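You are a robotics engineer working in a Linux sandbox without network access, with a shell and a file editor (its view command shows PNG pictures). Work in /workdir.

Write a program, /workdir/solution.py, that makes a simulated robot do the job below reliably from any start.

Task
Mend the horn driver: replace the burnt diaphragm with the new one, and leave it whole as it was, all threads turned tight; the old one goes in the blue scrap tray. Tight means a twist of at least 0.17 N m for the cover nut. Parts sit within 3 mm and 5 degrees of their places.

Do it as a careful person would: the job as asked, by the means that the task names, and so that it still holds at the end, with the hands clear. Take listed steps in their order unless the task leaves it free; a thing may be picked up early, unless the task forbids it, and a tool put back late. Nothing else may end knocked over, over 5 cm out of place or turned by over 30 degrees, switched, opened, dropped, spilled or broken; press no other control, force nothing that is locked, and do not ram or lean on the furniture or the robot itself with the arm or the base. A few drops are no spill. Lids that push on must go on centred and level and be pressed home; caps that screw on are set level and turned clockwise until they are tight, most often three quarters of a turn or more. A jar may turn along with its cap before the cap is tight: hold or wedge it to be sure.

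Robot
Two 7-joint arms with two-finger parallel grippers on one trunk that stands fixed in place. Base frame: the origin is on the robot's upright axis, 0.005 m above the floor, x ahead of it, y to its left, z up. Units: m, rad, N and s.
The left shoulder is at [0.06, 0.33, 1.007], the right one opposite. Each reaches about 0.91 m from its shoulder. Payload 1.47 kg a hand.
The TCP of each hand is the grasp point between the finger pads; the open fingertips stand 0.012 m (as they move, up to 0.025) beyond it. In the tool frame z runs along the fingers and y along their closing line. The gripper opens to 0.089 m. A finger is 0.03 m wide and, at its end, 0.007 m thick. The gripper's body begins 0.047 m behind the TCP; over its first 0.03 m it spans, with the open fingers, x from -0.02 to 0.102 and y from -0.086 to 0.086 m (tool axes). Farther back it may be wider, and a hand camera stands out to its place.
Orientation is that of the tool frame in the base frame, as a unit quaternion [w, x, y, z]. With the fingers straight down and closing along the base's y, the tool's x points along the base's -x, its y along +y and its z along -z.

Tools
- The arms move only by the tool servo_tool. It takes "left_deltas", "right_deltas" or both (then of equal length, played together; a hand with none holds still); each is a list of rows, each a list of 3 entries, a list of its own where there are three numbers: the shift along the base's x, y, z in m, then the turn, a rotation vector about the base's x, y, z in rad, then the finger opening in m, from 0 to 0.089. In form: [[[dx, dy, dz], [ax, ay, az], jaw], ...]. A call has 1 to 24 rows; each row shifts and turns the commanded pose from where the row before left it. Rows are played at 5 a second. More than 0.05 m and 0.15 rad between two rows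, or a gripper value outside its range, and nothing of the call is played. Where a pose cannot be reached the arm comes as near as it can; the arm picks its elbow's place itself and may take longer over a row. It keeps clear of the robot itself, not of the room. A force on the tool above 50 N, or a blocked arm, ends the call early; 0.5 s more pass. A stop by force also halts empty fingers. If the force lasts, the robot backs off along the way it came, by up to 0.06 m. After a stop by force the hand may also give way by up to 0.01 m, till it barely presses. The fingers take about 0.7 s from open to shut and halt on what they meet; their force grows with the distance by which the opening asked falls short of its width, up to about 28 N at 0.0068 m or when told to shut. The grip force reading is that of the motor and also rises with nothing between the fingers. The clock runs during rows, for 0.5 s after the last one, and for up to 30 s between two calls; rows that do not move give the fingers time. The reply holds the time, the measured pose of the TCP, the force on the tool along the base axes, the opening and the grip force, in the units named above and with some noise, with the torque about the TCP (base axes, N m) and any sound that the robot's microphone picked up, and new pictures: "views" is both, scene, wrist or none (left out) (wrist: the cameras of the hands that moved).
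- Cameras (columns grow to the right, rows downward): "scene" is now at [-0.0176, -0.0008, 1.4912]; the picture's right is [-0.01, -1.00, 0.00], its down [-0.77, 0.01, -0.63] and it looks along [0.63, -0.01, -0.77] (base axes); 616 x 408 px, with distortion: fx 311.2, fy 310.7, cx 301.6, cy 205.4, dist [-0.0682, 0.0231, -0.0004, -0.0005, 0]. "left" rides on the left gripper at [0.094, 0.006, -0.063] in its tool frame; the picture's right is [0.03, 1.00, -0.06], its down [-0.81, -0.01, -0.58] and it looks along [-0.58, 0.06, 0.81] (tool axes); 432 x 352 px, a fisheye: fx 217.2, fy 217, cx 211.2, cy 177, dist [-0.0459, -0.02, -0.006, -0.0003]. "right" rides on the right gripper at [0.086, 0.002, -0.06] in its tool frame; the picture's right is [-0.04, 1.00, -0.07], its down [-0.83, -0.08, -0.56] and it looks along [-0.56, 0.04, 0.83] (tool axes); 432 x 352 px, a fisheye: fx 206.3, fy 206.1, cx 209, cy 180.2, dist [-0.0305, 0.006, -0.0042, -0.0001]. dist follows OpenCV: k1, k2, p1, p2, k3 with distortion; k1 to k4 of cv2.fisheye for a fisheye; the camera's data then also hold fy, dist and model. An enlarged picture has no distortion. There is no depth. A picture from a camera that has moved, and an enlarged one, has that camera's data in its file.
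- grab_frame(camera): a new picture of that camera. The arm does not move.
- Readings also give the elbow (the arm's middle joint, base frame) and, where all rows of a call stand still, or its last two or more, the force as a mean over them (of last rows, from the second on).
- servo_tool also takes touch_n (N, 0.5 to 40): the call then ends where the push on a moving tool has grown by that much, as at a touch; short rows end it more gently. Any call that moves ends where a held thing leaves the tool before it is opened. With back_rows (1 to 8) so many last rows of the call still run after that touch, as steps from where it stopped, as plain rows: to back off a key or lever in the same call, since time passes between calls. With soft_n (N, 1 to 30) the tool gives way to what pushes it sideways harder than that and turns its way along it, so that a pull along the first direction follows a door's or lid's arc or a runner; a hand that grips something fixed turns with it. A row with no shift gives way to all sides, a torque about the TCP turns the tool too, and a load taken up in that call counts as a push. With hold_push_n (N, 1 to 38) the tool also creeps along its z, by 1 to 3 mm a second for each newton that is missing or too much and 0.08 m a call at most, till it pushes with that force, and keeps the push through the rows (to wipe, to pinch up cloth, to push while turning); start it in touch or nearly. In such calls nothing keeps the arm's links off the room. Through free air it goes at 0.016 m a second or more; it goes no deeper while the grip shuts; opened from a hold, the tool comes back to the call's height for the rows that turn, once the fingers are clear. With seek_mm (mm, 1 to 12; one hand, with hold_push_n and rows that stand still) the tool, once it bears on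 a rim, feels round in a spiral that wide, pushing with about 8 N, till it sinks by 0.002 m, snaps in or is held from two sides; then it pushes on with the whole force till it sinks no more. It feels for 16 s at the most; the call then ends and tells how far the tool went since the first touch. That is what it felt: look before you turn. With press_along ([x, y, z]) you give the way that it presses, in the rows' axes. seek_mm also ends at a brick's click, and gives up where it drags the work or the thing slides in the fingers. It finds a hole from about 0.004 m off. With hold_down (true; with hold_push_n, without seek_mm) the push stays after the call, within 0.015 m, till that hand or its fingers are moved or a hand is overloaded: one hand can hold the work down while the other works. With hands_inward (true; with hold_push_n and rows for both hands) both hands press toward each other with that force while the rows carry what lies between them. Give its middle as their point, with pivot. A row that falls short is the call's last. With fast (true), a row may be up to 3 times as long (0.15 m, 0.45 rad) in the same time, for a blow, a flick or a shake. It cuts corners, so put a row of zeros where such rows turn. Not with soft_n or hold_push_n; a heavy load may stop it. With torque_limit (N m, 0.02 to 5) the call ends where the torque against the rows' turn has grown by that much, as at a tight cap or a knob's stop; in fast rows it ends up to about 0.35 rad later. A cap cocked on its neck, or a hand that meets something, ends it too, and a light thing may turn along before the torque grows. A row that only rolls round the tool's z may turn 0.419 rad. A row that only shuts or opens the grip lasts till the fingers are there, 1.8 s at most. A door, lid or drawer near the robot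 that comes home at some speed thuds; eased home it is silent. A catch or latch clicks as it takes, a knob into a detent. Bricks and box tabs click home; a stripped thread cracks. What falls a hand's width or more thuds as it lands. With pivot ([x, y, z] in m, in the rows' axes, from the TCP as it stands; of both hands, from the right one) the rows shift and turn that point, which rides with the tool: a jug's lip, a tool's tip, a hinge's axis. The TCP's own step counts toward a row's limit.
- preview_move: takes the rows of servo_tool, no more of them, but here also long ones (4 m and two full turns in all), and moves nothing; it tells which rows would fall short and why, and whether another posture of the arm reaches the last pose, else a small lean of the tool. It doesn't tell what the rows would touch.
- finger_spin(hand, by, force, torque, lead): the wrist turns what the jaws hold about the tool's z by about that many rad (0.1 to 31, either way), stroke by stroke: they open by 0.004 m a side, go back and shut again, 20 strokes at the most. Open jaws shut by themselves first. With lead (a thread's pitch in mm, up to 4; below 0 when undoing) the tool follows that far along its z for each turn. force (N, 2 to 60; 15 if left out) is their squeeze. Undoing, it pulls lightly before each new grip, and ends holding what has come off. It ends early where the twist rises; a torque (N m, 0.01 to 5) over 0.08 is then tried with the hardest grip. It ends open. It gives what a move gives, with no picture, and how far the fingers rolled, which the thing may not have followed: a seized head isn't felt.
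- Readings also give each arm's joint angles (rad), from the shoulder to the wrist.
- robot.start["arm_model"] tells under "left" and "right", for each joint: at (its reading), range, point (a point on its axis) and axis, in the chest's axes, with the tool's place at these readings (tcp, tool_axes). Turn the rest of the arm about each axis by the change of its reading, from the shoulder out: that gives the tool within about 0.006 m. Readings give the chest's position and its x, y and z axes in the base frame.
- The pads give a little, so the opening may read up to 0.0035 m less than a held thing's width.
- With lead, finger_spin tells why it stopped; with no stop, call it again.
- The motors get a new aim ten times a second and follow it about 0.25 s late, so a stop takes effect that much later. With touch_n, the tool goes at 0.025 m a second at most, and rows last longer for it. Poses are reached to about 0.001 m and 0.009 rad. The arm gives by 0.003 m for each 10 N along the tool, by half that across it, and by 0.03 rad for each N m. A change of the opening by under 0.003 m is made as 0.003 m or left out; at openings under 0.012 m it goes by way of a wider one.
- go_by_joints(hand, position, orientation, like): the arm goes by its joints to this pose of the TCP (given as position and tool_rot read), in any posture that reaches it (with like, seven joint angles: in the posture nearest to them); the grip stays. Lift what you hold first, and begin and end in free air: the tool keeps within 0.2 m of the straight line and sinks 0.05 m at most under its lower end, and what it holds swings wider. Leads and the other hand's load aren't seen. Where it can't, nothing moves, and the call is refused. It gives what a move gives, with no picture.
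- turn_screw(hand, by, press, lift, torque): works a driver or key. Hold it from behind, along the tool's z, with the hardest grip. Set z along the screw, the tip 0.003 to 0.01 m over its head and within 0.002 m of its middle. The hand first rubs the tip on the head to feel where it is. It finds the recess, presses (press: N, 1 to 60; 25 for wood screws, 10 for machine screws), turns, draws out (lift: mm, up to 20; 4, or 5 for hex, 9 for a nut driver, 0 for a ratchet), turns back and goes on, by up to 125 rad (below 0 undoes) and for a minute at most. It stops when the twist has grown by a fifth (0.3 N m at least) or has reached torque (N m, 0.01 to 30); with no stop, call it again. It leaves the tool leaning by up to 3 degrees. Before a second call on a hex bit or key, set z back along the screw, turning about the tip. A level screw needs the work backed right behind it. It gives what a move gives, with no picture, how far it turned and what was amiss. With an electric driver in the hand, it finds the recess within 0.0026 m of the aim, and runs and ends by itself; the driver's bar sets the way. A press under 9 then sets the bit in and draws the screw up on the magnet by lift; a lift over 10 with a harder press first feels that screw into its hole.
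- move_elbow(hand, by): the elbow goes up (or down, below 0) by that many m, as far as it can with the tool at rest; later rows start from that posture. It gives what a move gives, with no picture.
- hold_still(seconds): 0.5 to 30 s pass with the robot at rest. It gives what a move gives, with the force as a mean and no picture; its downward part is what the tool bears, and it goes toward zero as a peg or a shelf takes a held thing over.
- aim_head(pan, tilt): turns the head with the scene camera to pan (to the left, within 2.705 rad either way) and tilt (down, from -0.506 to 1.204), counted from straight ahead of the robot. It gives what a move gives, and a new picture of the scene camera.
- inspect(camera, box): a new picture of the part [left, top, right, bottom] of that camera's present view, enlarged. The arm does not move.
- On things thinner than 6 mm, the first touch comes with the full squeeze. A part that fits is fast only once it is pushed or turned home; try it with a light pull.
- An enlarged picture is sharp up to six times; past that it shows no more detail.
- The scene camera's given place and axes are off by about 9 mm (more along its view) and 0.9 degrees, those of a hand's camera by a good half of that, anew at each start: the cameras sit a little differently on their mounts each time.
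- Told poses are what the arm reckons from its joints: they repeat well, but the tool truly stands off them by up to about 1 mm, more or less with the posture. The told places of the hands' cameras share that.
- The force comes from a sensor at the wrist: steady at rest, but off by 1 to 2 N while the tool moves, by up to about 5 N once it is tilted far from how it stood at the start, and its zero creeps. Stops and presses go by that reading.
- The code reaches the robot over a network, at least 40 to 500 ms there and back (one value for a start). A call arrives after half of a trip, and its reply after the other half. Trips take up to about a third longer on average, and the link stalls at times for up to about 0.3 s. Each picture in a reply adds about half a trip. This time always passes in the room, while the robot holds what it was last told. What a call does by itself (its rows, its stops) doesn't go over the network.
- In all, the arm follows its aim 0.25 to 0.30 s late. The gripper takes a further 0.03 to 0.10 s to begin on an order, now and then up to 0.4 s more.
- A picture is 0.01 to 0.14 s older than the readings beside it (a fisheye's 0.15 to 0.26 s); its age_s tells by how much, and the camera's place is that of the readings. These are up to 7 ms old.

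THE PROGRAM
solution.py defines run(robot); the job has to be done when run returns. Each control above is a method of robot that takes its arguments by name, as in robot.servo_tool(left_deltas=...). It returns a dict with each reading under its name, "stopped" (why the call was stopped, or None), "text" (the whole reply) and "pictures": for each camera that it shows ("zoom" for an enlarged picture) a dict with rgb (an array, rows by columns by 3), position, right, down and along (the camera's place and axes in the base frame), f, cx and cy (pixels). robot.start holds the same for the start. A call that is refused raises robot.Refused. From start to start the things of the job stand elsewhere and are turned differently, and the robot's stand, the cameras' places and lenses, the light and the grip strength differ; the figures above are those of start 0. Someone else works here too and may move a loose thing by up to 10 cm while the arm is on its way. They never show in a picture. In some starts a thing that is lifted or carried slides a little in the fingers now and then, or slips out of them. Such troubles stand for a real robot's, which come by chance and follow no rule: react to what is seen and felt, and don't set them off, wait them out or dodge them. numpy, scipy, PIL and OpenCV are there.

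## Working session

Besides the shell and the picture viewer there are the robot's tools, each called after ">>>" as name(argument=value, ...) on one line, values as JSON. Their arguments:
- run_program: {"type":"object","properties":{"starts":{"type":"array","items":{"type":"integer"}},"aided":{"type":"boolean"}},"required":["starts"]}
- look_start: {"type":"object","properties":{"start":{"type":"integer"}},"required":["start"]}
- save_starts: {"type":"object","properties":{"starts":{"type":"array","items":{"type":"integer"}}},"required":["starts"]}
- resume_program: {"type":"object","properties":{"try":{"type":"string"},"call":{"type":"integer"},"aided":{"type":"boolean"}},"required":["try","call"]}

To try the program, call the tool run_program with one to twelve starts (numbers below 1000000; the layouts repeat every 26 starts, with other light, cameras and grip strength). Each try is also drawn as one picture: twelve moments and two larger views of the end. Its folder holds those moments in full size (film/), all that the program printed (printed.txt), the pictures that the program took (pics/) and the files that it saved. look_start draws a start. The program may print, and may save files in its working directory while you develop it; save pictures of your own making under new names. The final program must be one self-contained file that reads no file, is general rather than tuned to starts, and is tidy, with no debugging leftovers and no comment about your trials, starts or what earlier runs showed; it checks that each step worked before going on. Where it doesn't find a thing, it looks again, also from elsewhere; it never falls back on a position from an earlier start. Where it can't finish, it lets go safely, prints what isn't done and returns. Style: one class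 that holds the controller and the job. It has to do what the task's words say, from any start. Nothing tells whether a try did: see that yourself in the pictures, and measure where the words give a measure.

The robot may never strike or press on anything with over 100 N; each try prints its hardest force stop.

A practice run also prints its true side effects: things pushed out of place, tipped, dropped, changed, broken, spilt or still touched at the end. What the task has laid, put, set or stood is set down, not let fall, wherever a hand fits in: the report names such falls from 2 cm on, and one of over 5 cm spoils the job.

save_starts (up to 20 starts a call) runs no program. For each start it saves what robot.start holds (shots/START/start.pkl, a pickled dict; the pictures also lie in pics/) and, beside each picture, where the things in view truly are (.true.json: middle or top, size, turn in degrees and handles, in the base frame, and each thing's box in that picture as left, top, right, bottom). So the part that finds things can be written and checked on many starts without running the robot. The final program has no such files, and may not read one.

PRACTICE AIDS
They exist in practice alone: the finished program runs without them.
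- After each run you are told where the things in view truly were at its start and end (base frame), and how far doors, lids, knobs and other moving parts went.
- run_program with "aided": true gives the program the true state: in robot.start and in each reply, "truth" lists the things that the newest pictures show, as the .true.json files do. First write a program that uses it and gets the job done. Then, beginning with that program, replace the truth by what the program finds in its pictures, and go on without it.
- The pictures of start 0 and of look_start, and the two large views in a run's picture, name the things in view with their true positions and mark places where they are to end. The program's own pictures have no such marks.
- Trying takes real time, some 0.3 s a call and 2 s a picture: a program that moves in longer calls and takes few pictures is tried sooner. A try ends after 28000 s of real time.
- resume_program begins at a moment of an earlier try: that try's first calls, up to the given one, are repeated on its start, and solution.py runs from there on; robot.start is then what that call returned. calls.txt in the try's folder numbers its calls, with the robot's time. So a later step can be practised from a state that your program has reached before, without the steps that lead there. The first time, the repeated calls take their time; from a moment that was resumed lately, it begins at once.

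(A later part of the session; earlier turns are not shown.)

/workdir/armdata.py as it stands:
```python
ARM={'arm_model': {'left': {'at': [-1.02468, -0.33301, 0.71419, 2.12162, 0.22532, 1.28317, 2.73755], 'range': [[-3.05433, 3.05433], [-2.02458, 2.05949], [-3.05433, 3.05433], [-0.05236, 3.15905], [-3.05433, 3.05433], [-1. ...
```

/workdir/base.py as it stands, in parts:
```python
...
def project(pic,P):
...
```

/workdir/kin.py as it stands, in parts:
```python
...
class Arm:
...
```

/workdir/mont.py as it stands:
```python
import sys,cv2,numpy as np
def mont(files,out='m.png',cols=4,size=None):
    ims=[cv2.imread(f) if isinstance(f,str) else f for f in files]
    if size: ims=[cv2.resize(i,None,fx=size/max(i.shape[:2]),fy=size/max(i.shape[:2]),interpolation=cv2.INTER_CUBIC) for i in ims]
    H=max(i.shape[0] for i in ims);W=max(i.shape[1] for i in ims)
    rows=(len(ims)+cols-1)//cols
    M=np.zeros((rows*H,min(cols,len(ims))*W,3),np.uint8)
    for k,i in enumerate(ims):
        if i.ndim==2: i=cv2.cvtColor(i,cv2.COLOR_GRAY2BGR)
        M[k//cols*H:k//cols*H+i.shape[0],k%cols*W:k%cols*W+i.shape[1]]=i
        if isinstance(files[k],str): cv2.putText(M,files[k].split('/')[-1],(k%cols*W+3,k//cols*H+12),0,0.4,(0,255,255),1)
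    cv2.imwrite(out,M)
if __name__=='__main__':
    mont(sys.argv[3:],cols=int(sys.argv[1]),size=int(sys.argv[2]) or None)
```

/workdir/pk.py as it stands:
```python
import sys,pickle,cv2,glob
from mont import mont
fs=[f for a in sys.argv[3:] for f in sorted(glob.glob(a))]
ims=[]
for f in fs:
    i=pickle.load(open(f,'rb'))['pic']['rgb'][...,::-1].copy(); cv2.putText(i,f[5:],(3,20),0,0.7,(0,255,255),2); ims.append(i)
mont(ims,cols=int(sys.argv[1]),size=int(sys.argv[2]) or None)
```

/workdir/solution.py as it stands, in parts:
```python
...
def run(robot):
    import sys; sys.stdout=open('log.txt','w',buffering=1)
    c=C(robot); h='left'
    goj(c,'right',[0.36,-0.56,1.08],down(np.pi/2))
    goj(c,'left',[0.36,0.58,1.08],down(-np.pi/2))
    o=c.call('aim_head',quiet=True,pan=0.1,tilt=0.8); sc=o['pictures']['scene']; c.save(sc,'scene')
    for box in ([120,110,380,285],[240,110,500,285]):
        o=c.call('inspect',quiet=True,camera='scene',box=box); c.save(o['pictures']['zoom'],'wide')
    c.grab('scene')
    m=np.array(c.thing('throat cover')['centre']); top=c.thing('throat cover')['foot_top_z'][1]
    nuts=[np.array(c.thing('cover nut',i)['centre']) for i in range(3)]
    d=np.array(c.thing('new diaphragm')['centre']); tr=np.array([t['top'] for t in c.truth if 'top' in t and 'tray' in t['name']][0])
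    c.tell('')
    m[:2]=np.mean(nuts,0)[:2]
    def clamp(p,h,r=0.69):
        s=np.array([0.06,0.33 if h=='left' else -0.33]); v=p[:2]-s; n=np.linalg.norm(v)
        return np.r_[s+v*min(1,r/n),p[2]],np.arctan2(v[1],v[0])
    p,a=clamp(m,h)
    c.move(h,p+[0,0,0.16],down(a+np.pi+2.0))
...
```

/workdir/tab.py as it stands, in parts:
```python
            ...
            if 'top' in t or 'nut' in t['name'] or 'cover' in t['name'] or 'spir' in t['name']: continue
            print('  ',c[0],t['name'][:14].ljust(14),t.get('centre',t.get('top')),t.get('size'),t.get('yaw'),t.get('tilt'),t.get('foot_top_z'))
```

View /workdir/m.png

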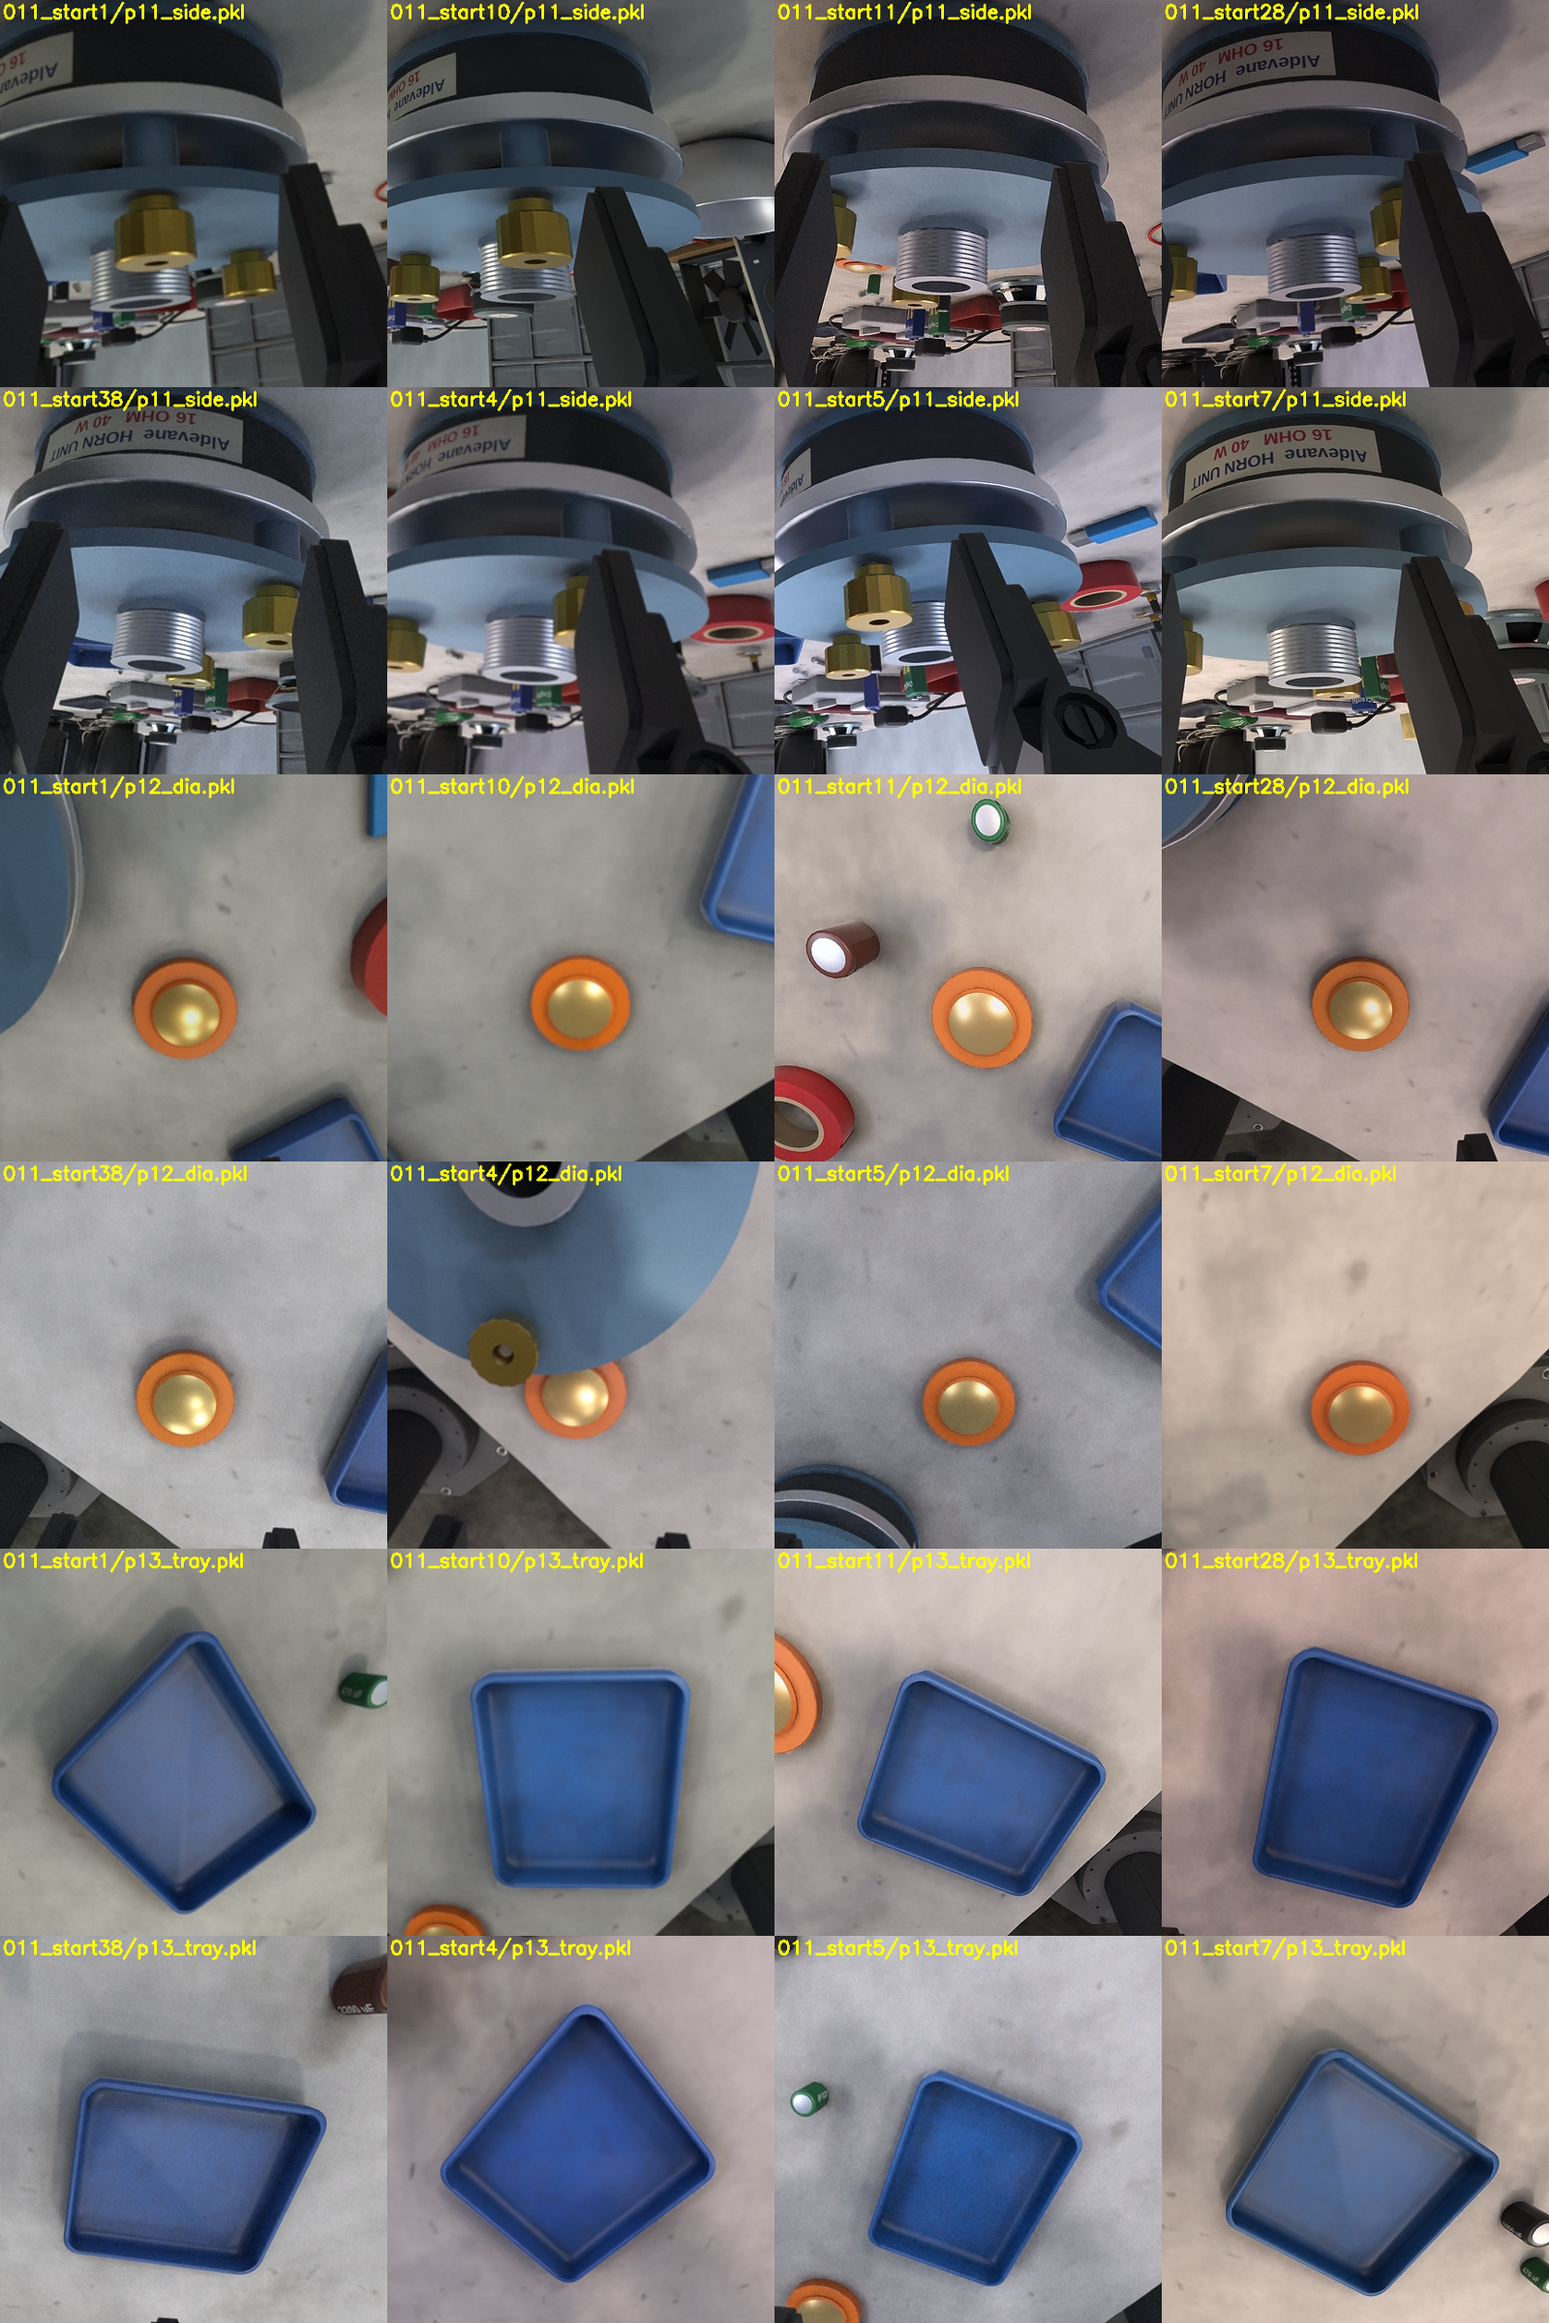

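```bash
cd /workdir && ls runs/00[3789]_start0/*.pkl | tr '\n' ' '; python3 -c "
import pickle
d=pickle.load(open('runs/011_start1/p05_cal.pkl','rb')); print({k:(v.shape if k=='rgb' else v) for k,v in d['pic'].items()})
d=pickle.load(open('runs/011_start1/p02_wide.pkl','rb')); print({k:(v.shape if k=='rgb' else v) for k,v in d['pic'].items()})
from armdata import ARM
import numpy as np
for k,v in ARM['arm_model']['left'].items(): print(k,v)
from kin import *
A=Arm(ARM,'left'); print(np.linalg.norm(np.diff(np.vstack([A.point,A.tcp]),axis=0),axis=1))
"
```

```text
runs/003_start0/p01_zoom.pkl runs/003_start0/p02_zoom.pkl runs/003_start0/p03_left.pkl runs/003_start0/p04_zoom.pkl runs/003_start0/p05_left.pkl runs/003_start0/p06_zoom.pkl runs/003_start0/p07_zoom.pkl runs/003_start0/p08_left.pkl runs/003_start0/p09_zoom.pkl runs/003_start0/p10_zoom.pkl runs/003_start0/p11_left.pkl runs/003_start0/p12_zoom.pkl runs/003_start0/p13_left.pkl runs/003_start0/p14_zoom.pkl runs/003_start0/p15_left.pkl runs/003_start0/p16_zoom.pkl runs/007_start0/p01_left.pkl runs/007_start0/p02_left.pkl runs/007_start0/p03_left.pkl runs/007_start0/p04_left.pkl runs/007_start0/p05_zoom.pkl runs/007_start0/p06_left.pkl runs/007_start0/p07_scene.pkl runs/007_start0/p08_zoom.pkl runs/007_start0/p09_right.pkl runs/007_start0/p10_zoom.pkl runs/007_start0/p11_right.pkl runs/007_start0/p12_zoom.pkl runs/007_start0/p13_zoom.pkl runs/007_start0/p14_zoom.pkl runs/007_start0/p15_scene.pkl runs/007_start0/p16_zoom.pkl runs/008_start0/p01_left.pkl runs/008_start0/p02_zoom.pkl runs/008_start0/p03_right.pkl runs/008_start0/p04_zoom.pkl runs/008_start0/p05_left.pkl runs/008_start0/p06_zoom.pkl runs/008_start0/p07_left.pkl runs/008_start0/p08_zoom.pkl runs/008_start0/p09_left.pkl runs/008_start0/p10_zoom.pkl runs/008_start0/p11_right.pkl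 runs/008_start0/p12_zoom.pkl runs/008_start0/p13_right.pkl runs/008_start0/p14_zoom.pkl runs/008_start0/p15_zoom.pkl runs/008_start0/p16_scene.pkl runs/008_start0/p17_zoom.pkl runs/008_start0/p18_right.pkl runs/008_start0/p19_zoom.pkl runs/009_start0/p01_left.pkl runs/009_start0/p02_zoom.pkl runs/009_start0/p03_left.pkl runs/009_start0/p04_left.pkl runs/009_start0/p05_zoom.pkl runs/009_start0/p06_left.pkl runs/009_start0/p07_zoom.pkl runs/009_start0/p08_right.pkl runs/009_start0/p09_zoom.pkl runs/009_start0/p10_right.pkl runs/009_start0/p11_zoom.pkl runs/009_start0/p12_right.pkl runs/009_start0/p13_zoom.pkl runs/009_start0/p14_left.pkl runs/009_start0/p15_left.pkl {'position': array([0.6782, 0.427 , 1.0478]), 'right': array([0.9136, 0.3932, 0.1036]), 'down': array([ 0.2652, -0.7693,  0.5814]), 'along': array([ 0.3083, -0.5037, -0.807 ]), 'f': 657.0, 'cx': 281.6, 'cy': 395.8, 'age_s': 0.242, 'rgb': (432, 432, 3)}
{'position': array([-0.0129,  0.009 ,  1.4986]), 'right': array([ 0.1013, -0.9949,  0.    ]), 'down': array([-0.7143, -0.0727, -0.696 ]), 'along': array([ 0.6924,  0.0705, -0.718 ]), 'f': 819.1, 'cx': 476.9, 'cy': 242.9, 'age_s': 0.023, 'rgb': (411, 616, 3)}
at [-1.02468, -0.33301, 0.71419, 2.12162, 0.22532, 1.28317, 2.73755]
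range [[-3.05433, 3.05433], [-2.02458, 2.05949], [-3.05433, 3.05433], [-0.05236, 3.15905], [-3.05433, 3.05433], [-1.65806, 3.10669], [-3.05433, 3.05433]]
point [[0.06, 0.33, 0.0], [0.06, 0.33, 0.0], [0.0103, 0.2482, 0.2769], [0.0591, 0.2623, 0.2899], [0.3877, 0.3837, 0.265], [0.3877, 0.3837, 0.265], [0.4576, 0.4135, 0.168]]
axis [[0.0, 0.0, -1.0], [-0.8545, 0.5194, 0.0], [0.1698, 0.2793, -0.9451], [-0.3241, 0.9215, 0.2141], [-0.8819, -0.3762, 0.2841], [-0.3924, 0.9198, 0.0], [0.0004, 0.0002, 1.0]]
slides [False, False, False, False, False, False, False]
tcp [0.4575, 0.4135, 0.0182]
tool_axes [[-1.0, 0.0008, 0.0004], [0.0008, 1.0, -0.0002], [-0.0004, -0.0002, -1.0]]
[0.         0.29297601 0.05243329 0.35119216 0.         0.12321952
 0.14980003]
```

```bash
cd /workdir && python3 pk.py 6 260 'runs/003_start0/*zoom.pkl' 'runs/007_start0/*zoom.pkl' 'runs/008_start0/*zoom.pkl' 'runs/009_start0/*zoom.pkl' runs/008_start0/p0[1579]_left.pkl runs/009_start0/p0[146]_left.pkl
```

```text
(no output)
```

View /workdir/m.png

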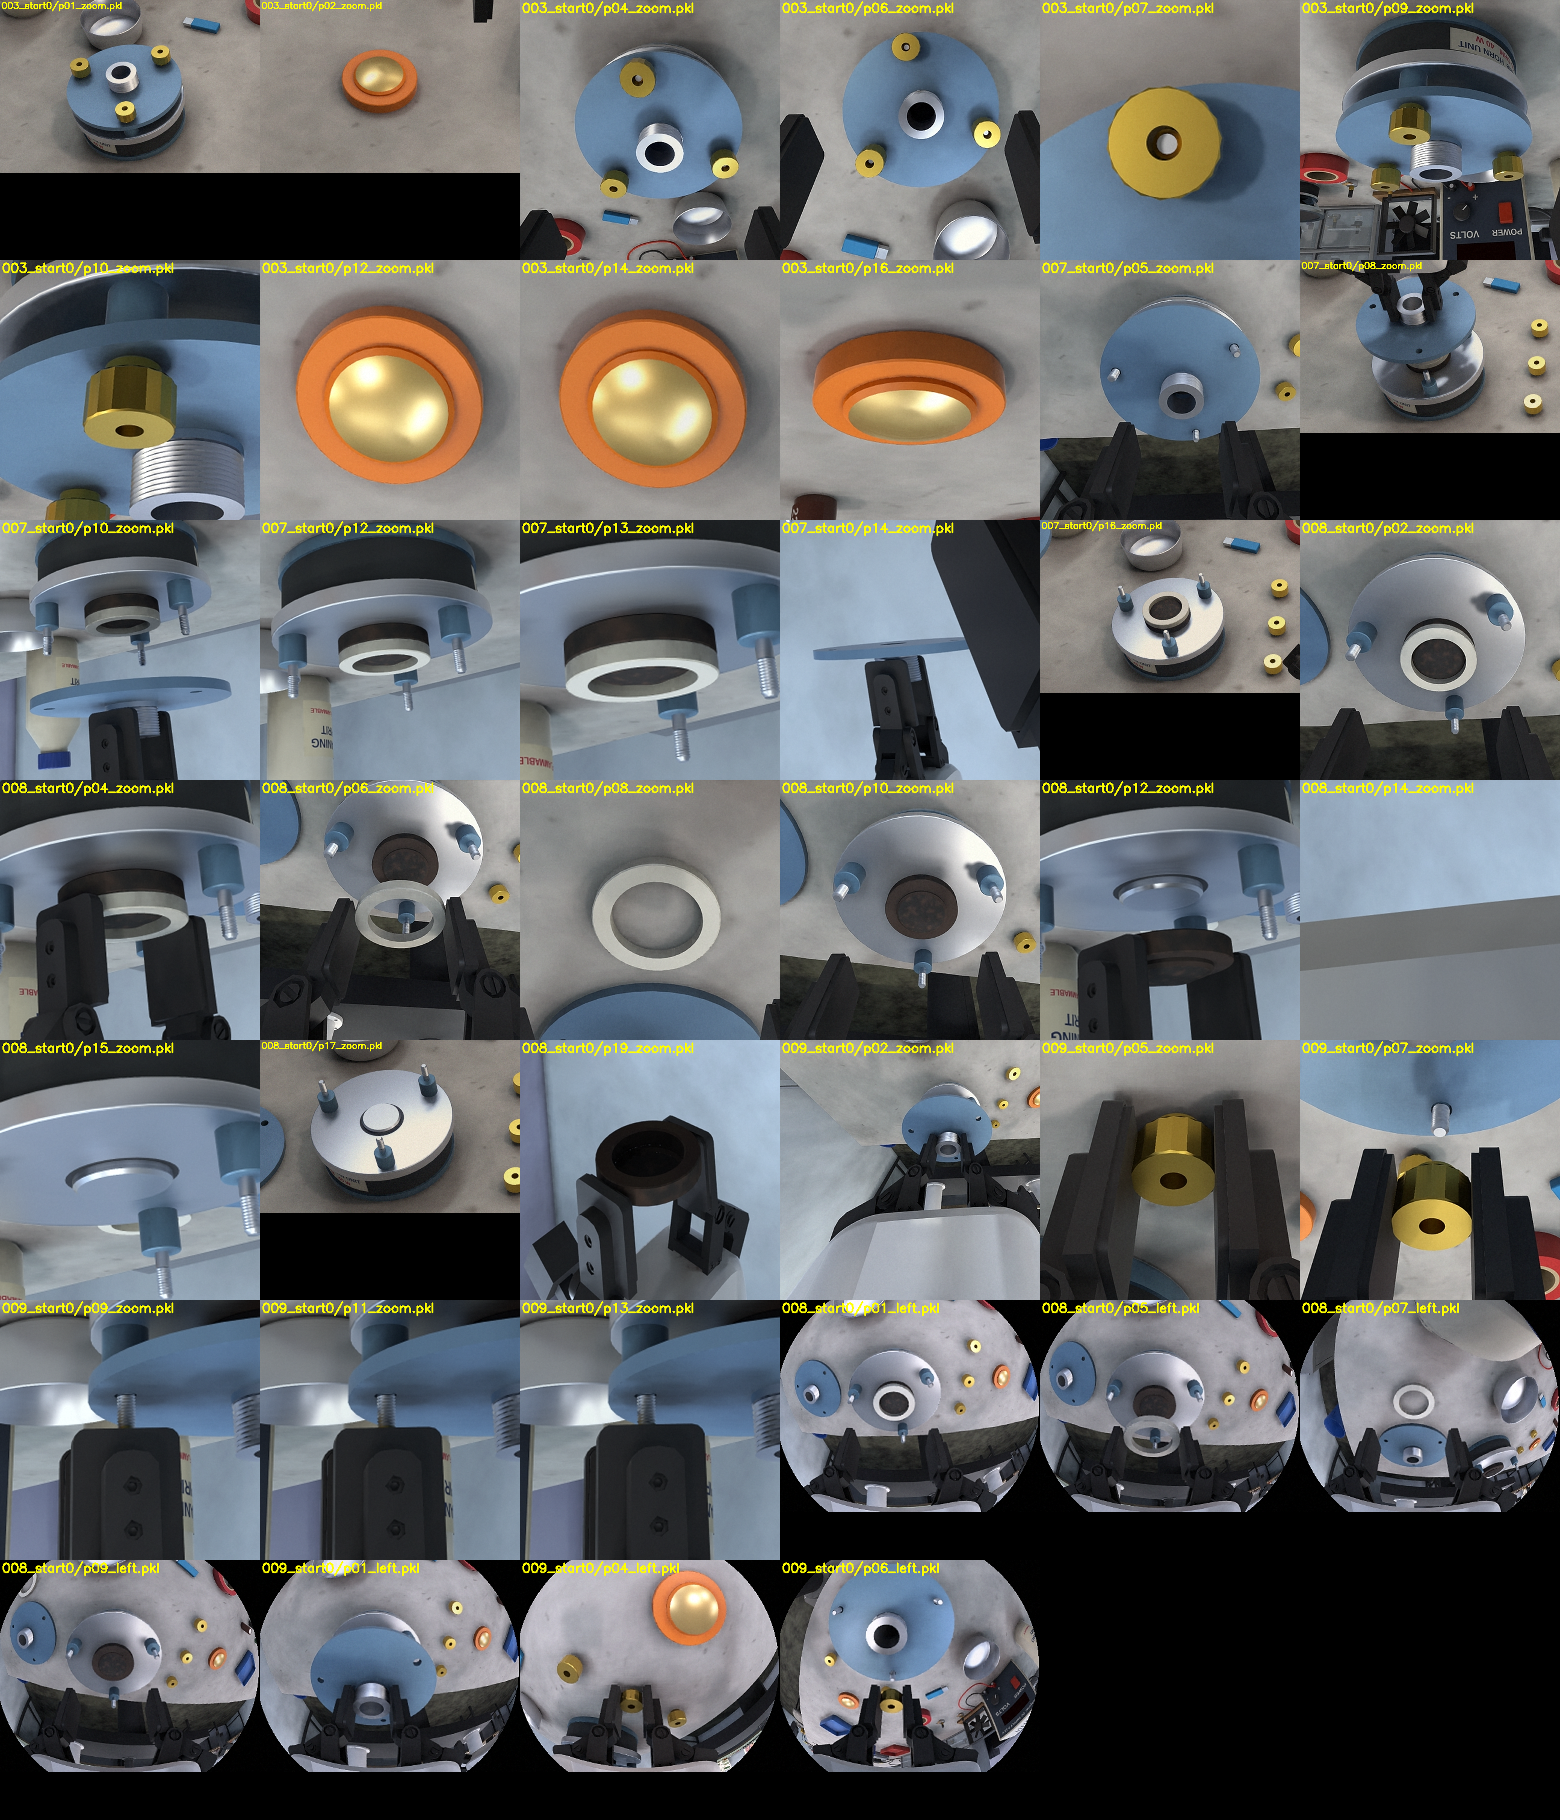

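```bash
cd /workdir && ls runs/010_start1/*.pkl && cat > col.py <<'E'
import pickle,glob,numpy as np,cv2
from base import project
def th(d,n): return [t for t in d['truth'] if t['name']==n and 'centre' in t]
def samp(pic,c,r,z):
    t=np.linspace(0,6.28,24); uv=project(pic,np.c_[c[0]+r*np.cos(t),c[1]+r*np.sin(t),0*t+z]).round().astype(int)
    H,W=pic['rgb'].shape[:2]; ok=(uv>=0).all(1)&(uv[:,0]<W)&(uv[:,1]<H)
    if ok.sum()<12: return None
    return np.median(pic['rgb'][uv[ok,1],uv[ok,0]],0)
def lab(c,w): 
    l=np.log((c+8)/(w+8)); return '%5.2f %5.2f %5.2f'%(l[0]-l[1],l[2]-l[1],l[1])
for f in sorted(glob.glob('runs/010_*/p02_wide.pkl'))+sorted(glob.glob('runs/011_start[23]8/p02_wide.pkl')):
    d=pickle.load(open(f,'rb')); d['truth']=pickle.load(open(f.replace('p02_wide','p01_scene'),'rb'))['truth']; p=d['pic']
    dia=th(d,'new diaphragm')[0]; cv=th(d,'throat cover')[0]; n=th(d,'cover nut')[0]; tr=[t for t in d['truth'] if 'tray' in t['name'] and 'top' in t][0]
    w=samp(p,dia['centre'],0.05,dia['foot_top_z'][0])
    if w is None: w=samp(p,cv['centre'],0.1,dia['foot_top_z'][0])
    o=[samp(p,dia['centre'],0.022,dia['foot_top_z'][0]+.009),samp(p,cv['centre'],0.035,cv['foot_top_z'][0]+.005),samp(p,n['centre'],0.007,n['foot_top_z'][1]),samp(p,tr['top'],0.025,tr['top'][2])]
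    print(f[9:16],w,' | '.join(lab(c,w) if c is not None else ' '*17 for c in o))
print(tr)
for f in sorted(glob.glob('runs/011_*/p0[67]_cal.pkl')):
    d=pickle.load(open(f,'rb')); p=d['pic']; cv=th(d,'throat cover')[0]; w=np.array([128,128,128.])
    o=[samp(p,cv['centre'],0.035,cv['foot_top_z'][0]+.005)]+[samp(p,n['centre'],0.007,n['foot_top_z'][1]) for n in th(d,'cover nut')[:0]]
    print(f[9:20],np.median(p['rgb'][:30,:30],(0,1)),np.median(p['rgb'][:30,-30:],(0,1)),' | '.join(lab(c,w) for c in o))
E
python3 col.py
```

```text
runs/010_start1/p01_scene.pkl
runs/010_start1/p02_wide.pkl
runs/010_start1/p03_wide.pkl
runs/010_start1/p04_scene.pkl
start1/ [159.  155.5 147.5]  0.00  0.00  0.05 | -0.25  0.18 -0.21 |  0.02 -0.02 -0.15 | -0.31  0.47 -0.86
start10 [140.  145.5 140. ]                   | -0.26  0.23 -0.07 | -0.16 -0.17 -0.30 |                  
start11 [189.5 155.5 145.5] -0.03 -0.04 -0.09 | -0.33  0.21 -0.05 | -0.09  0.03 -0.43 | -0.40  0.40 -0.39
start12 [137.  136.5 143.5]  0.03 -0.03  0.02 | -0.24  0.16 -0.10 | -0.00 -0.01  0.04 | -0.36  0.43 -0.37
start2/ [195. 188. 193.]  0.28 -0.29 -0.32 | -0.23  0.21 -0.48 | -0.11  0.12 -0.33 | -0.38  0.47 -0.62
start3/ [124.5 125.5 126.5]                   | -0.19  0.16  0.00 |  0.04 -0.02  0.13 | -0.25  0.44 -0.31
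start4/ [119.5 114.  114.5]  0.36 -0.39 -0.38 | -0.26  0.19 -0.13 |  0.01 -0.42  0.05 | -0.31  0.46 -0.40
start5/ [148.  151.  164.5]  0.10 -0.15 -0.09 | -0.27  0.07 -0.10 | -0.01  0.02 -0.07 |                  
start6/ [222.  190.5 188.5]  0.01 -0.10 -0.07 | -0.31  0.17 -0.33 | -0.31  0.16 -0.33 | -0.43  0.53 -0.64
start7/ [215.  193.5 182.5]  0.25 -0.48 -0.54 | -0.25  0.14 -0.35 |  0.06 -0.44 -0.22 | -0.44  0.42 -0.67
start8/ [195.5 173.5 175. ]  0.02 -0.01  0.04 | -0.27  0.13 -0.35 | -0.02  0.01 -0.05 | -0.35  0.42 -0.75
start9/ [157. 151. 154.]  0.01 -0.01  0.01 | -0.26  0.18 -0.35 |  0.00 -0.01 -0.38 |                  
start28 [163.  150.  148.5]  0.18 -0.27 -0.36 | -0.27  0.25 -0.43 | -0.27 -0.00 -0.42 | -0.41  0.50 -0.61
start38 [168.5 168.  167.5]  0.41 -0.48 -0.36 | -0.21  0.19 -0.21 | -0.04 -0.52 -0.94 | -0.33  0.46 -0.64
{'name': 'blue scrap tray', 'top': [0.743, 0.032, 0.771], 'size': [0.102, 0.079], 'yaw': 136.0}
start1/p06_ [142. 139. 130.] [126. 130. 128.] -0.22  0.11  0.00
start1/p07_ [118.5 119.  114. ] [113.5 100.   82. ] -0.20  0.13 -0.36
start10/p06 [120. 120. 114.] [116. 117. 114.] -0.23  0.17 -0.15
start10/p07 [118. 119. 115.] [133. 134. 129.] -0.24  0.14 -0.31
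start11/p06 [157. 142. 134.] [119. 109. 111.] -0.09  0.11  0.17
start11/p07 [102.  93.  91.] [163. 148. 140.] -0.12  0.12 -0.25
start28/p06 [157. 142. 139.] [74. 67. 67.] -0.11  0.13 -0.12
start28/p07 [140. 126. 124.] [179. 163. 159.] -0.18  0.18 -0.39
start38/p06 [162. 162. 163.] [130. 134. 142.] -0.20  0.16 -0.04
start38/p07 [138. 142. 148.] [172. 173. 175.] -0.22  0.21 -0.32
start4/p06_ [162. 154. 154.] [124. 121. 129.] -0.15  0.13  0.07
start4/p07_ [140. 134. 138.] [163. 155. 157.] -0.21  0.16 -0.27
start5/p06_ [188. 183. 196.] [150. 149. 162.] -0.24  0.19  0.24
start5/p07_ [163. 159. 169.] [163. 159. 169.] -0.28  0.25 -0.21
start7/p06_ [204. 187. 176.] [138. 132. 128.] -0.13  0.06  0.04
start7/p07_ [184. 171. 161.] [145. 134. 128.] -0.17  0.05 -0.09
```

```bash
cd /workdir && cat > vis.py <<'E'
import numpy as np, cv2
from scipy.optimize import least_squares
from scipy.spatial.transform import Rotation as Rot
THIRDS=2*np.pi/3*np.arange(3)
STUDS=0.052*np.c_[np.cos(THIRDS),np.sin(THIRDS)]
SHAPES={
 'nut':[(0,0,0.0043,0.0165,0.0104,0.00315)],
 'throat':[(0,0,0.0055,0.025,0.0165,0.010)],
 'cover':[(0,0,0.0055,0.025,0.0165,0.010),(0,0,0,0.0055,0.063,0)],
 'ring':[(0,0,0,0.0065,0.026,0.0185)],
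 'dia':[(0,0,0,0.0085,0.026,0),(0,0,0.0085,0.0105,0.0178,0)],
}
class V:
    @staticmethod
    def project(pic, points):
        q=(np.asarray(points,float)-pic['position'])@np.array([pic['right'],pic['down'],pic['along']]).T
        r=np.hypot(q[...,0],q[...,1])+1e-12
        k=pic.get('dist')
        if k is not None and pic.get('model')=='fisheye':
            t=np.arctan2(r,q[...,2]); bent=t*np.polyval([*k[::-1],1],t*t)
        else:
            t=r/np.maximum(q[...,2],1e-3); bent=t if k is None else t*np.polyval([k[1],k[0],1],t*t)
        return q[...,:2]*(bent/r)[...,None]*[pic['f'],pic.get('fy',pic['f'])]+[pic['cx'],pic['cy']]
    @staticmethod
    def sample(image,uv):
        uv=uv.astype(np.float32)
        return cv2.remap(image,uv[...,0],uv[...,1],cv2.INTER_LINEAR)
    @staticmethod
    def outline(tubes,eye):
        points,tangents=[],[]
        for x,y,low,high,outer,inner in tubes:
            for r in filter(None,(outer,inner)):
                a=np.linspace(0,2*np.pi,int(np.clip(4000*r,20,72)),endpoint=False)
                for z in {low,high}:
                    points.append(np.c_[x+r*np.cos(a),y+r*np.sin(a),np.full_like(a,z)])
                    tangents.append(np.c_[-np.sin(a),np.cos(a),0*a])
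            away=np.hypot(eye[0]-x,eye[1]-y)
            if away>2*outer:
                z=np.arange(low+0.001,high-0.001,0.0015)
                for a in np.arctan2(eye[1]-y,eye[0]-x)+np.arccos(outer/away)*np.array([-1,1]):
                    points.append(np.c_[0*z+x+outer*np.cos(a),0*z+y+outer*np.sin(a),z]); tangents.append(np.c_[0*z,0*z,0*z+1])
        points,tangents=np.vstack(points),np.vstack(tangents)
        ray=eye-points; seen=np.ones(len(points),bool)
        for x,y,low,high,outer,inner in tubes:
            t=(np.linspace(low,high,10)[:,None]-points[:,2])/ray[:,2]
            r=np.hypot(points[:,0]+t*ray[:,0]-x,points[:,1]+t*ray[:,1]-y)
            seen&=~((t>1e-6)&(r<outer-1e-5)&(r>inner+1e-5)).any(0)
        return points[seen],tangents[seen]
    @staticmethod
    def frame(pose): return Rot.from_rotvec([pose[4],pose[5],0])*Rot.from_rotvec([0,0,pose[3]])
    def trace(s,pic,points,tangents):
        uv=s.project(pic,points); d=s.project(pic,points+1e-4*tangents)-uv
        return uv,d[...,::-1]*[1,-1]/np.linalg.norm(d,axis=-1,keepdims=True)
    @staticmethod
    def edge_field(pic,blur):
        img=cv2.GaussianBlur(np.sqrt(pic['rgb'].astype(np.float32)+8),(0,0),blur)
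        gx,gy=cv2.Sobel(img,-1,1,0)/8*blur,cv2.Sobel(img,-1,0,1)/8*blur
        e=(gx*gx+gy*gy).sum(2)
        return np.dstack([(gx*gx-gy*gy).sum(2),(2*gx*gy).sum(2)])/(e+0.01)[...,None]
    def match(s,pic,field,points,tangents):
        uv,n=s.trace(pic,points,tangents); f=s.sample(field,uv)
        return (f[...,0]*(n[...,0]**2-n[...,1]**2)+2*f[...,1]*n[...,0]*n[...,1]).mean(-1)
    def fit(s,pic,tubes,pose,reach=0.004,free=(0,1),coarse=0.001):
        pose=np.array(pose,float); free=list(free)
        px=pic['f']/np.linalg.norm(pose[:3]-pic['position'])
        def model(): return s.outline(tubes,s.frame(pose).inv().apply(pic['position']-pose[:3]))
        P,T=model(); R=s.frame(pose)
        g=np.arange(-reach,reach+1e-6,coarse); grid=np.array([(x,y,0) for x in g for y in g])
        sc=s.match(pic,s.edge_field(pic,max(0.8,0.7*coarse*px)),R.apply(P)+pose[:3]+grid[:,None],R.apply(T))
        pose[:3]+=grid[sc.argmax()]
        img=cv2.GaussianBlur(np.sqrt(pic['rgb'].astype(np.float32)+8),(0,0),1.0)
        gx,gy=cv2.Sobel(img,-1,1,0)/8,cv2.Sobel(img,-1,0,1)/8
        for span in (0.002,0.001,0.0006):
            P,T=model(); R=s.frame(pose)
            uv,n=s.trace(pic,R.apply(P)+pose[:3],R.apply(T))
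            w=max(2.5,span*px); st=np.linspace(-w,w,41); at=uv[:,None]+st[:,None]*n[:,None]
            G=np.linalg.norm(s.sample(gx,at)*n[:,None,:1]+s.sample(gy,at)*n[:,None,1:],axis=2)
            peak=np.zeros_like(G); peak[:,1:-1]=G[:,1:-1]*(G[:,1:-1]>=np.maximum(G[:,:-2],G[:,2:]))
            k=(peak*np.exp(-(st/w)**2)).argmax(1); g=peak[np.arange(len(k)),k]; wt=g/(g+0.1)
            def res(v):
                q=pose.copy(); q[free]=v
                return wt*(((s.project(pic,s.frame(q).apply(P)+q[:3])-uv)*n).sum(1)-st[k])
            r=least_squares(res,pose[free],loss='cauchy',f_scale=w/5,x_scale='jac'); pose[free]=r.x
        R=s.frame(pose)
        s.dbg=(uv+st[k,None]*n,wt,s.project(pic,R.apply(P)+pose[:3]))
        return pose,float(s.match(pic,s.edge_field(pic,max(0.8,0.0003*px)),(R.apply(P)+pose[:3])[None],R.apply(T))[0])
E
cat > cal.py <<'E'
import pickle,glob,sys,time
from vis import *
from mont import mont
np.set_printoptions(precision=2,suppress=True,linewidth=200)
def th(d,n): return [t for t in d['truth'] if t['name']==n and 'centre' in t]
v=V(); ims=[]
def corrected(pic,c):
    A=np.array([pic['right'],pic['down'],pic['along']]); B=Rot.from_rotvec(c[3:6]).as_matrix()@A
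    return {**pic,'position':pic['position']+c[:3]@A,'right':B[0],'down':B[1],'along':B[2],'f':pic['f']*(1+c[6])}
for run in sorted(glob.glob('runs/011_*')):
    D=[pickle.load(open(f,'rb')) for f in sorted(glob.glob(run+'/*cal.pkl'))]
    d=pickle.load(open(run+'/p04_scene.pkl','rb')); cv=th(d,'throat cover')[0]; nuts=th(d,'cover nut')
    sc=cv['size'][0]/0.126
    items=[('throat',[*cv['centre'][:2],cv['foot_top_z'][1]])]+[('nut',[*n['centre'][:2],n['foot_top_z'][1]]) for n in nuts]
    X=np.array([p for k,p in items]); X0=X.copy(); c=np.zeros(7)
    for it in range(2):
        obs=[];scs=[]
        for d in D:
            pic=corrected(d['pic'],c); im=pic['rgb'][...,::-1].copy(); o=[]
            for (k,_),x in zip(items,X):
                T=np.array(SHAPES[k])*sc; h=T[:,3].max()
                pose,score=v.fit(pic,T,[*(x-[0,0,h]),0,0,0],reach=0.015 if it==0 else 0.002,free=(0,1,2)); scs.append(score)
                o.append(v.project(pic,pose[:3]+[0,0,h]))
                for u in v.dbg[2]: cv2.circle(im,tuple(int(a) for a in u.round()),0,(0,0,255),1)
            obs.append(o)
            if it: ims.append(im)
        def res(p):
            return np.r_[np.concatenate([((v.project(corrected(d['pic'],p[:7]),p[7:].reshape(4,3))-o)/d['pic']['f']*0.18/0.0002).ravel() for d,o in zip(D,obs)]),p[:7]/[.004,.004,.004,.01,.01,.01,float(sys.argv[1])]]
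        r=least_squares(res,np.r_[c,X.ravel()],loss='soft_l1',x_scale='jac'); c=r.x[:7]; X=r.x[7:].reshape(4,3)
    print(run,'c',c*1000,'rms',(r.fun[:-7].std()*0.2).round(3),'max',(abs(r.fun[:-7]).max()*.2).round(2),'minscore %.2f'%min(scs),'err',(X-X0).mean(0)*1000,'R',np.linalg.norm(X[1:,:2]-X[1:,:2].mean(0),axis=1)*1000/sc,'thr',(X[0]-X[1:].mean(0))[:2]*1000,(X[0,2]-X[1:,2])*1000)
mont(ims[::4],cols=4)
E
time python3 cal.py 1e-5; python3 cal.py 0.01
```

```text
runs/011_start1 c [ 8.78  3.35  2.82 11.64 -3.27  1.32  0.  ] rms 0.07 max 0.13 minscore 0.74 err [ 0.09  0.09 10.84] R [51.53 51.51 51.49] thr [-0.01 -0.01] [3.08 3.   2.54]
runs/011_start10 c [-0.53 -2.68 -1.12  2.79 -4.44 -3.    0.  ] rms 0.108 max 0.33 minscore 0.78 err [-0.08 -0.35  4.94] R [51.61 51.59 51.64] thr [ 0.02 -0.01] [1.62 1.92 2.67]
runs/011_start11 c [-1.26 -2.64 -1.72 -6.48  6.24  3.97 -0.  ] rms 0.102 max 0.28 minscore 0.76 err [-0.13  0.74 -3.43] R [51.91 51.91 51.97] thr [-0.04  0.05] [2.85 2.69 1.7 ]
runs/011_start28 c [ 2.1   3.11  1.37  7.64  0.13  0.89 -0.  ] rms 0.174 max 0.45 minscore 0.78 err [0.46 0.55 6.9 ] R [51.54 51.54 51.55] thr [-0.02 -0.01] [2.82 2.49 2.92]
runs/011_start38 c [ 2.88  1.98  1.04 -1.2   5.26  5.73 -0.  ] rms 0.155 max 0.4 minscore 0.78 err [-0.18  0.67 -1.58] R [51.76 51.64 51.74] thr [-0.03  0.03] [2.98 3.1  2.51]
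runs/011_start4 c [ 2.06  2.18  0.02 -3.22 -2.11 -0.15 -0.  ] rms 0.209 max 0.52 minscore 0.76 err [ 0.29 -0.44  2.39] R [51.63 51.56 51.64] thr [-0.05 -0.05] [1.5  1.62 2.92]
runs/011_start5 c [-1.95  0.15 -0.52 -0.83  8.02  2.02  0.  ] rms 0.053 max 0.12 minscore 0.76 err [-0.5  -1.31 -8.25] R [51.68 51.71 51.7 ] thr [ 0.02 -0.  ] [1.38 1.36 2.59]
runs/011_start7 c [-4.   -0.62  0.18 -5.7  -6.03 -6.31 -0.  ] rms 0.061 max 0.15 minscore 0.81 err [-0.09 -1.18  1.35] R [51.42 51.46 51.45] thr [ 0.   -0.03] [1.73 3.03 1.99]
runs/011_start1 c [ 8.77  3.39  2.79 11.1  -3.2   1.36  1.26] rms 0.069 max 0.13 minscore 0.74 err [ 0.09  0.09 10.75] R [51.5  51.47 51.46] thr [-0.01 -0.01] [3.09 3.01 2.56]
runs/011_start10 c [-0.52 -2.68 -1.15  2.47 -4.43 -2.98  1.48] rms 0.108 max 0.33 minscore 0.78 err [-0.09 -0.34  4.79] R [51.58 51.55 51.6 ] thr [ 0.01 -0.  ] [1.65 1.92 2.68]
runs/011_start11 c [-1.26 -2.64 -1.65 -6.32  6.25  3.97 -1.  ] rms 0.1 max 0.27 minscore 0.76 err [-0.12  0.74 -3.36] R [51.92 51.92 51.98] thr [-0.04  0.05] [2.84 2.67 1.69]
runs/011_start28 c [ 2.14  3.1   1.38  8.91 -0.07  0.95 -4.32] rms 0.167 max 0.37 minscore 0.78 err [0.47 0.55 7.31] R [51.66 51.65 51.65] thr [-0.03 -0.01] [2.78 2.46 2.84]
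runs/011_start38 c [ 2.9   2.    1.06 -0.11  5.48  5.95 -3.33] rms 0.156 max 0.46 minscore 0.77 err [-0.19  0.67 -1.25] R [51.83 51.71 51.81] thr [-0.03  0.03] [2.95 3.07 2.49]
runs/011_start4 c [ 2.06  2.08 -0.02 -1.63 -2.19 -0.2  -4.9 ] rms 0.207 max 0.53 minscore 0.75 err [ 0.29 -0.44  2.84] R [51.8  51.73 51.82] thr [-0.05 -0.05] [1.44 1.54 2.82]
runs/011_start5 c [-1.96  0.13 -0.52 -1.03  8.05  2.04  0.99] rms 0.052 max 0.11 minscore 0.76 err [-0.5  -1.31 -8.38] R [51.65 51.69 51.68] thr [ 0.02 -0.  ] [1.38 1.35 2.6 ]
runs/011_start7 c [-3.98 -0.57  0.22 -5.32 -5.88 -6.25 -2.11] rms 0.063 max 0.16 minscore 0.81 err [-0.09 -1.18  1.59] R [51.46 51.5  51.48] thr [ 0.01 -0.04] [1.72 2.98 1.97]
real	0m15.119s
user	0m12.595s
sys	0m2.681s
```

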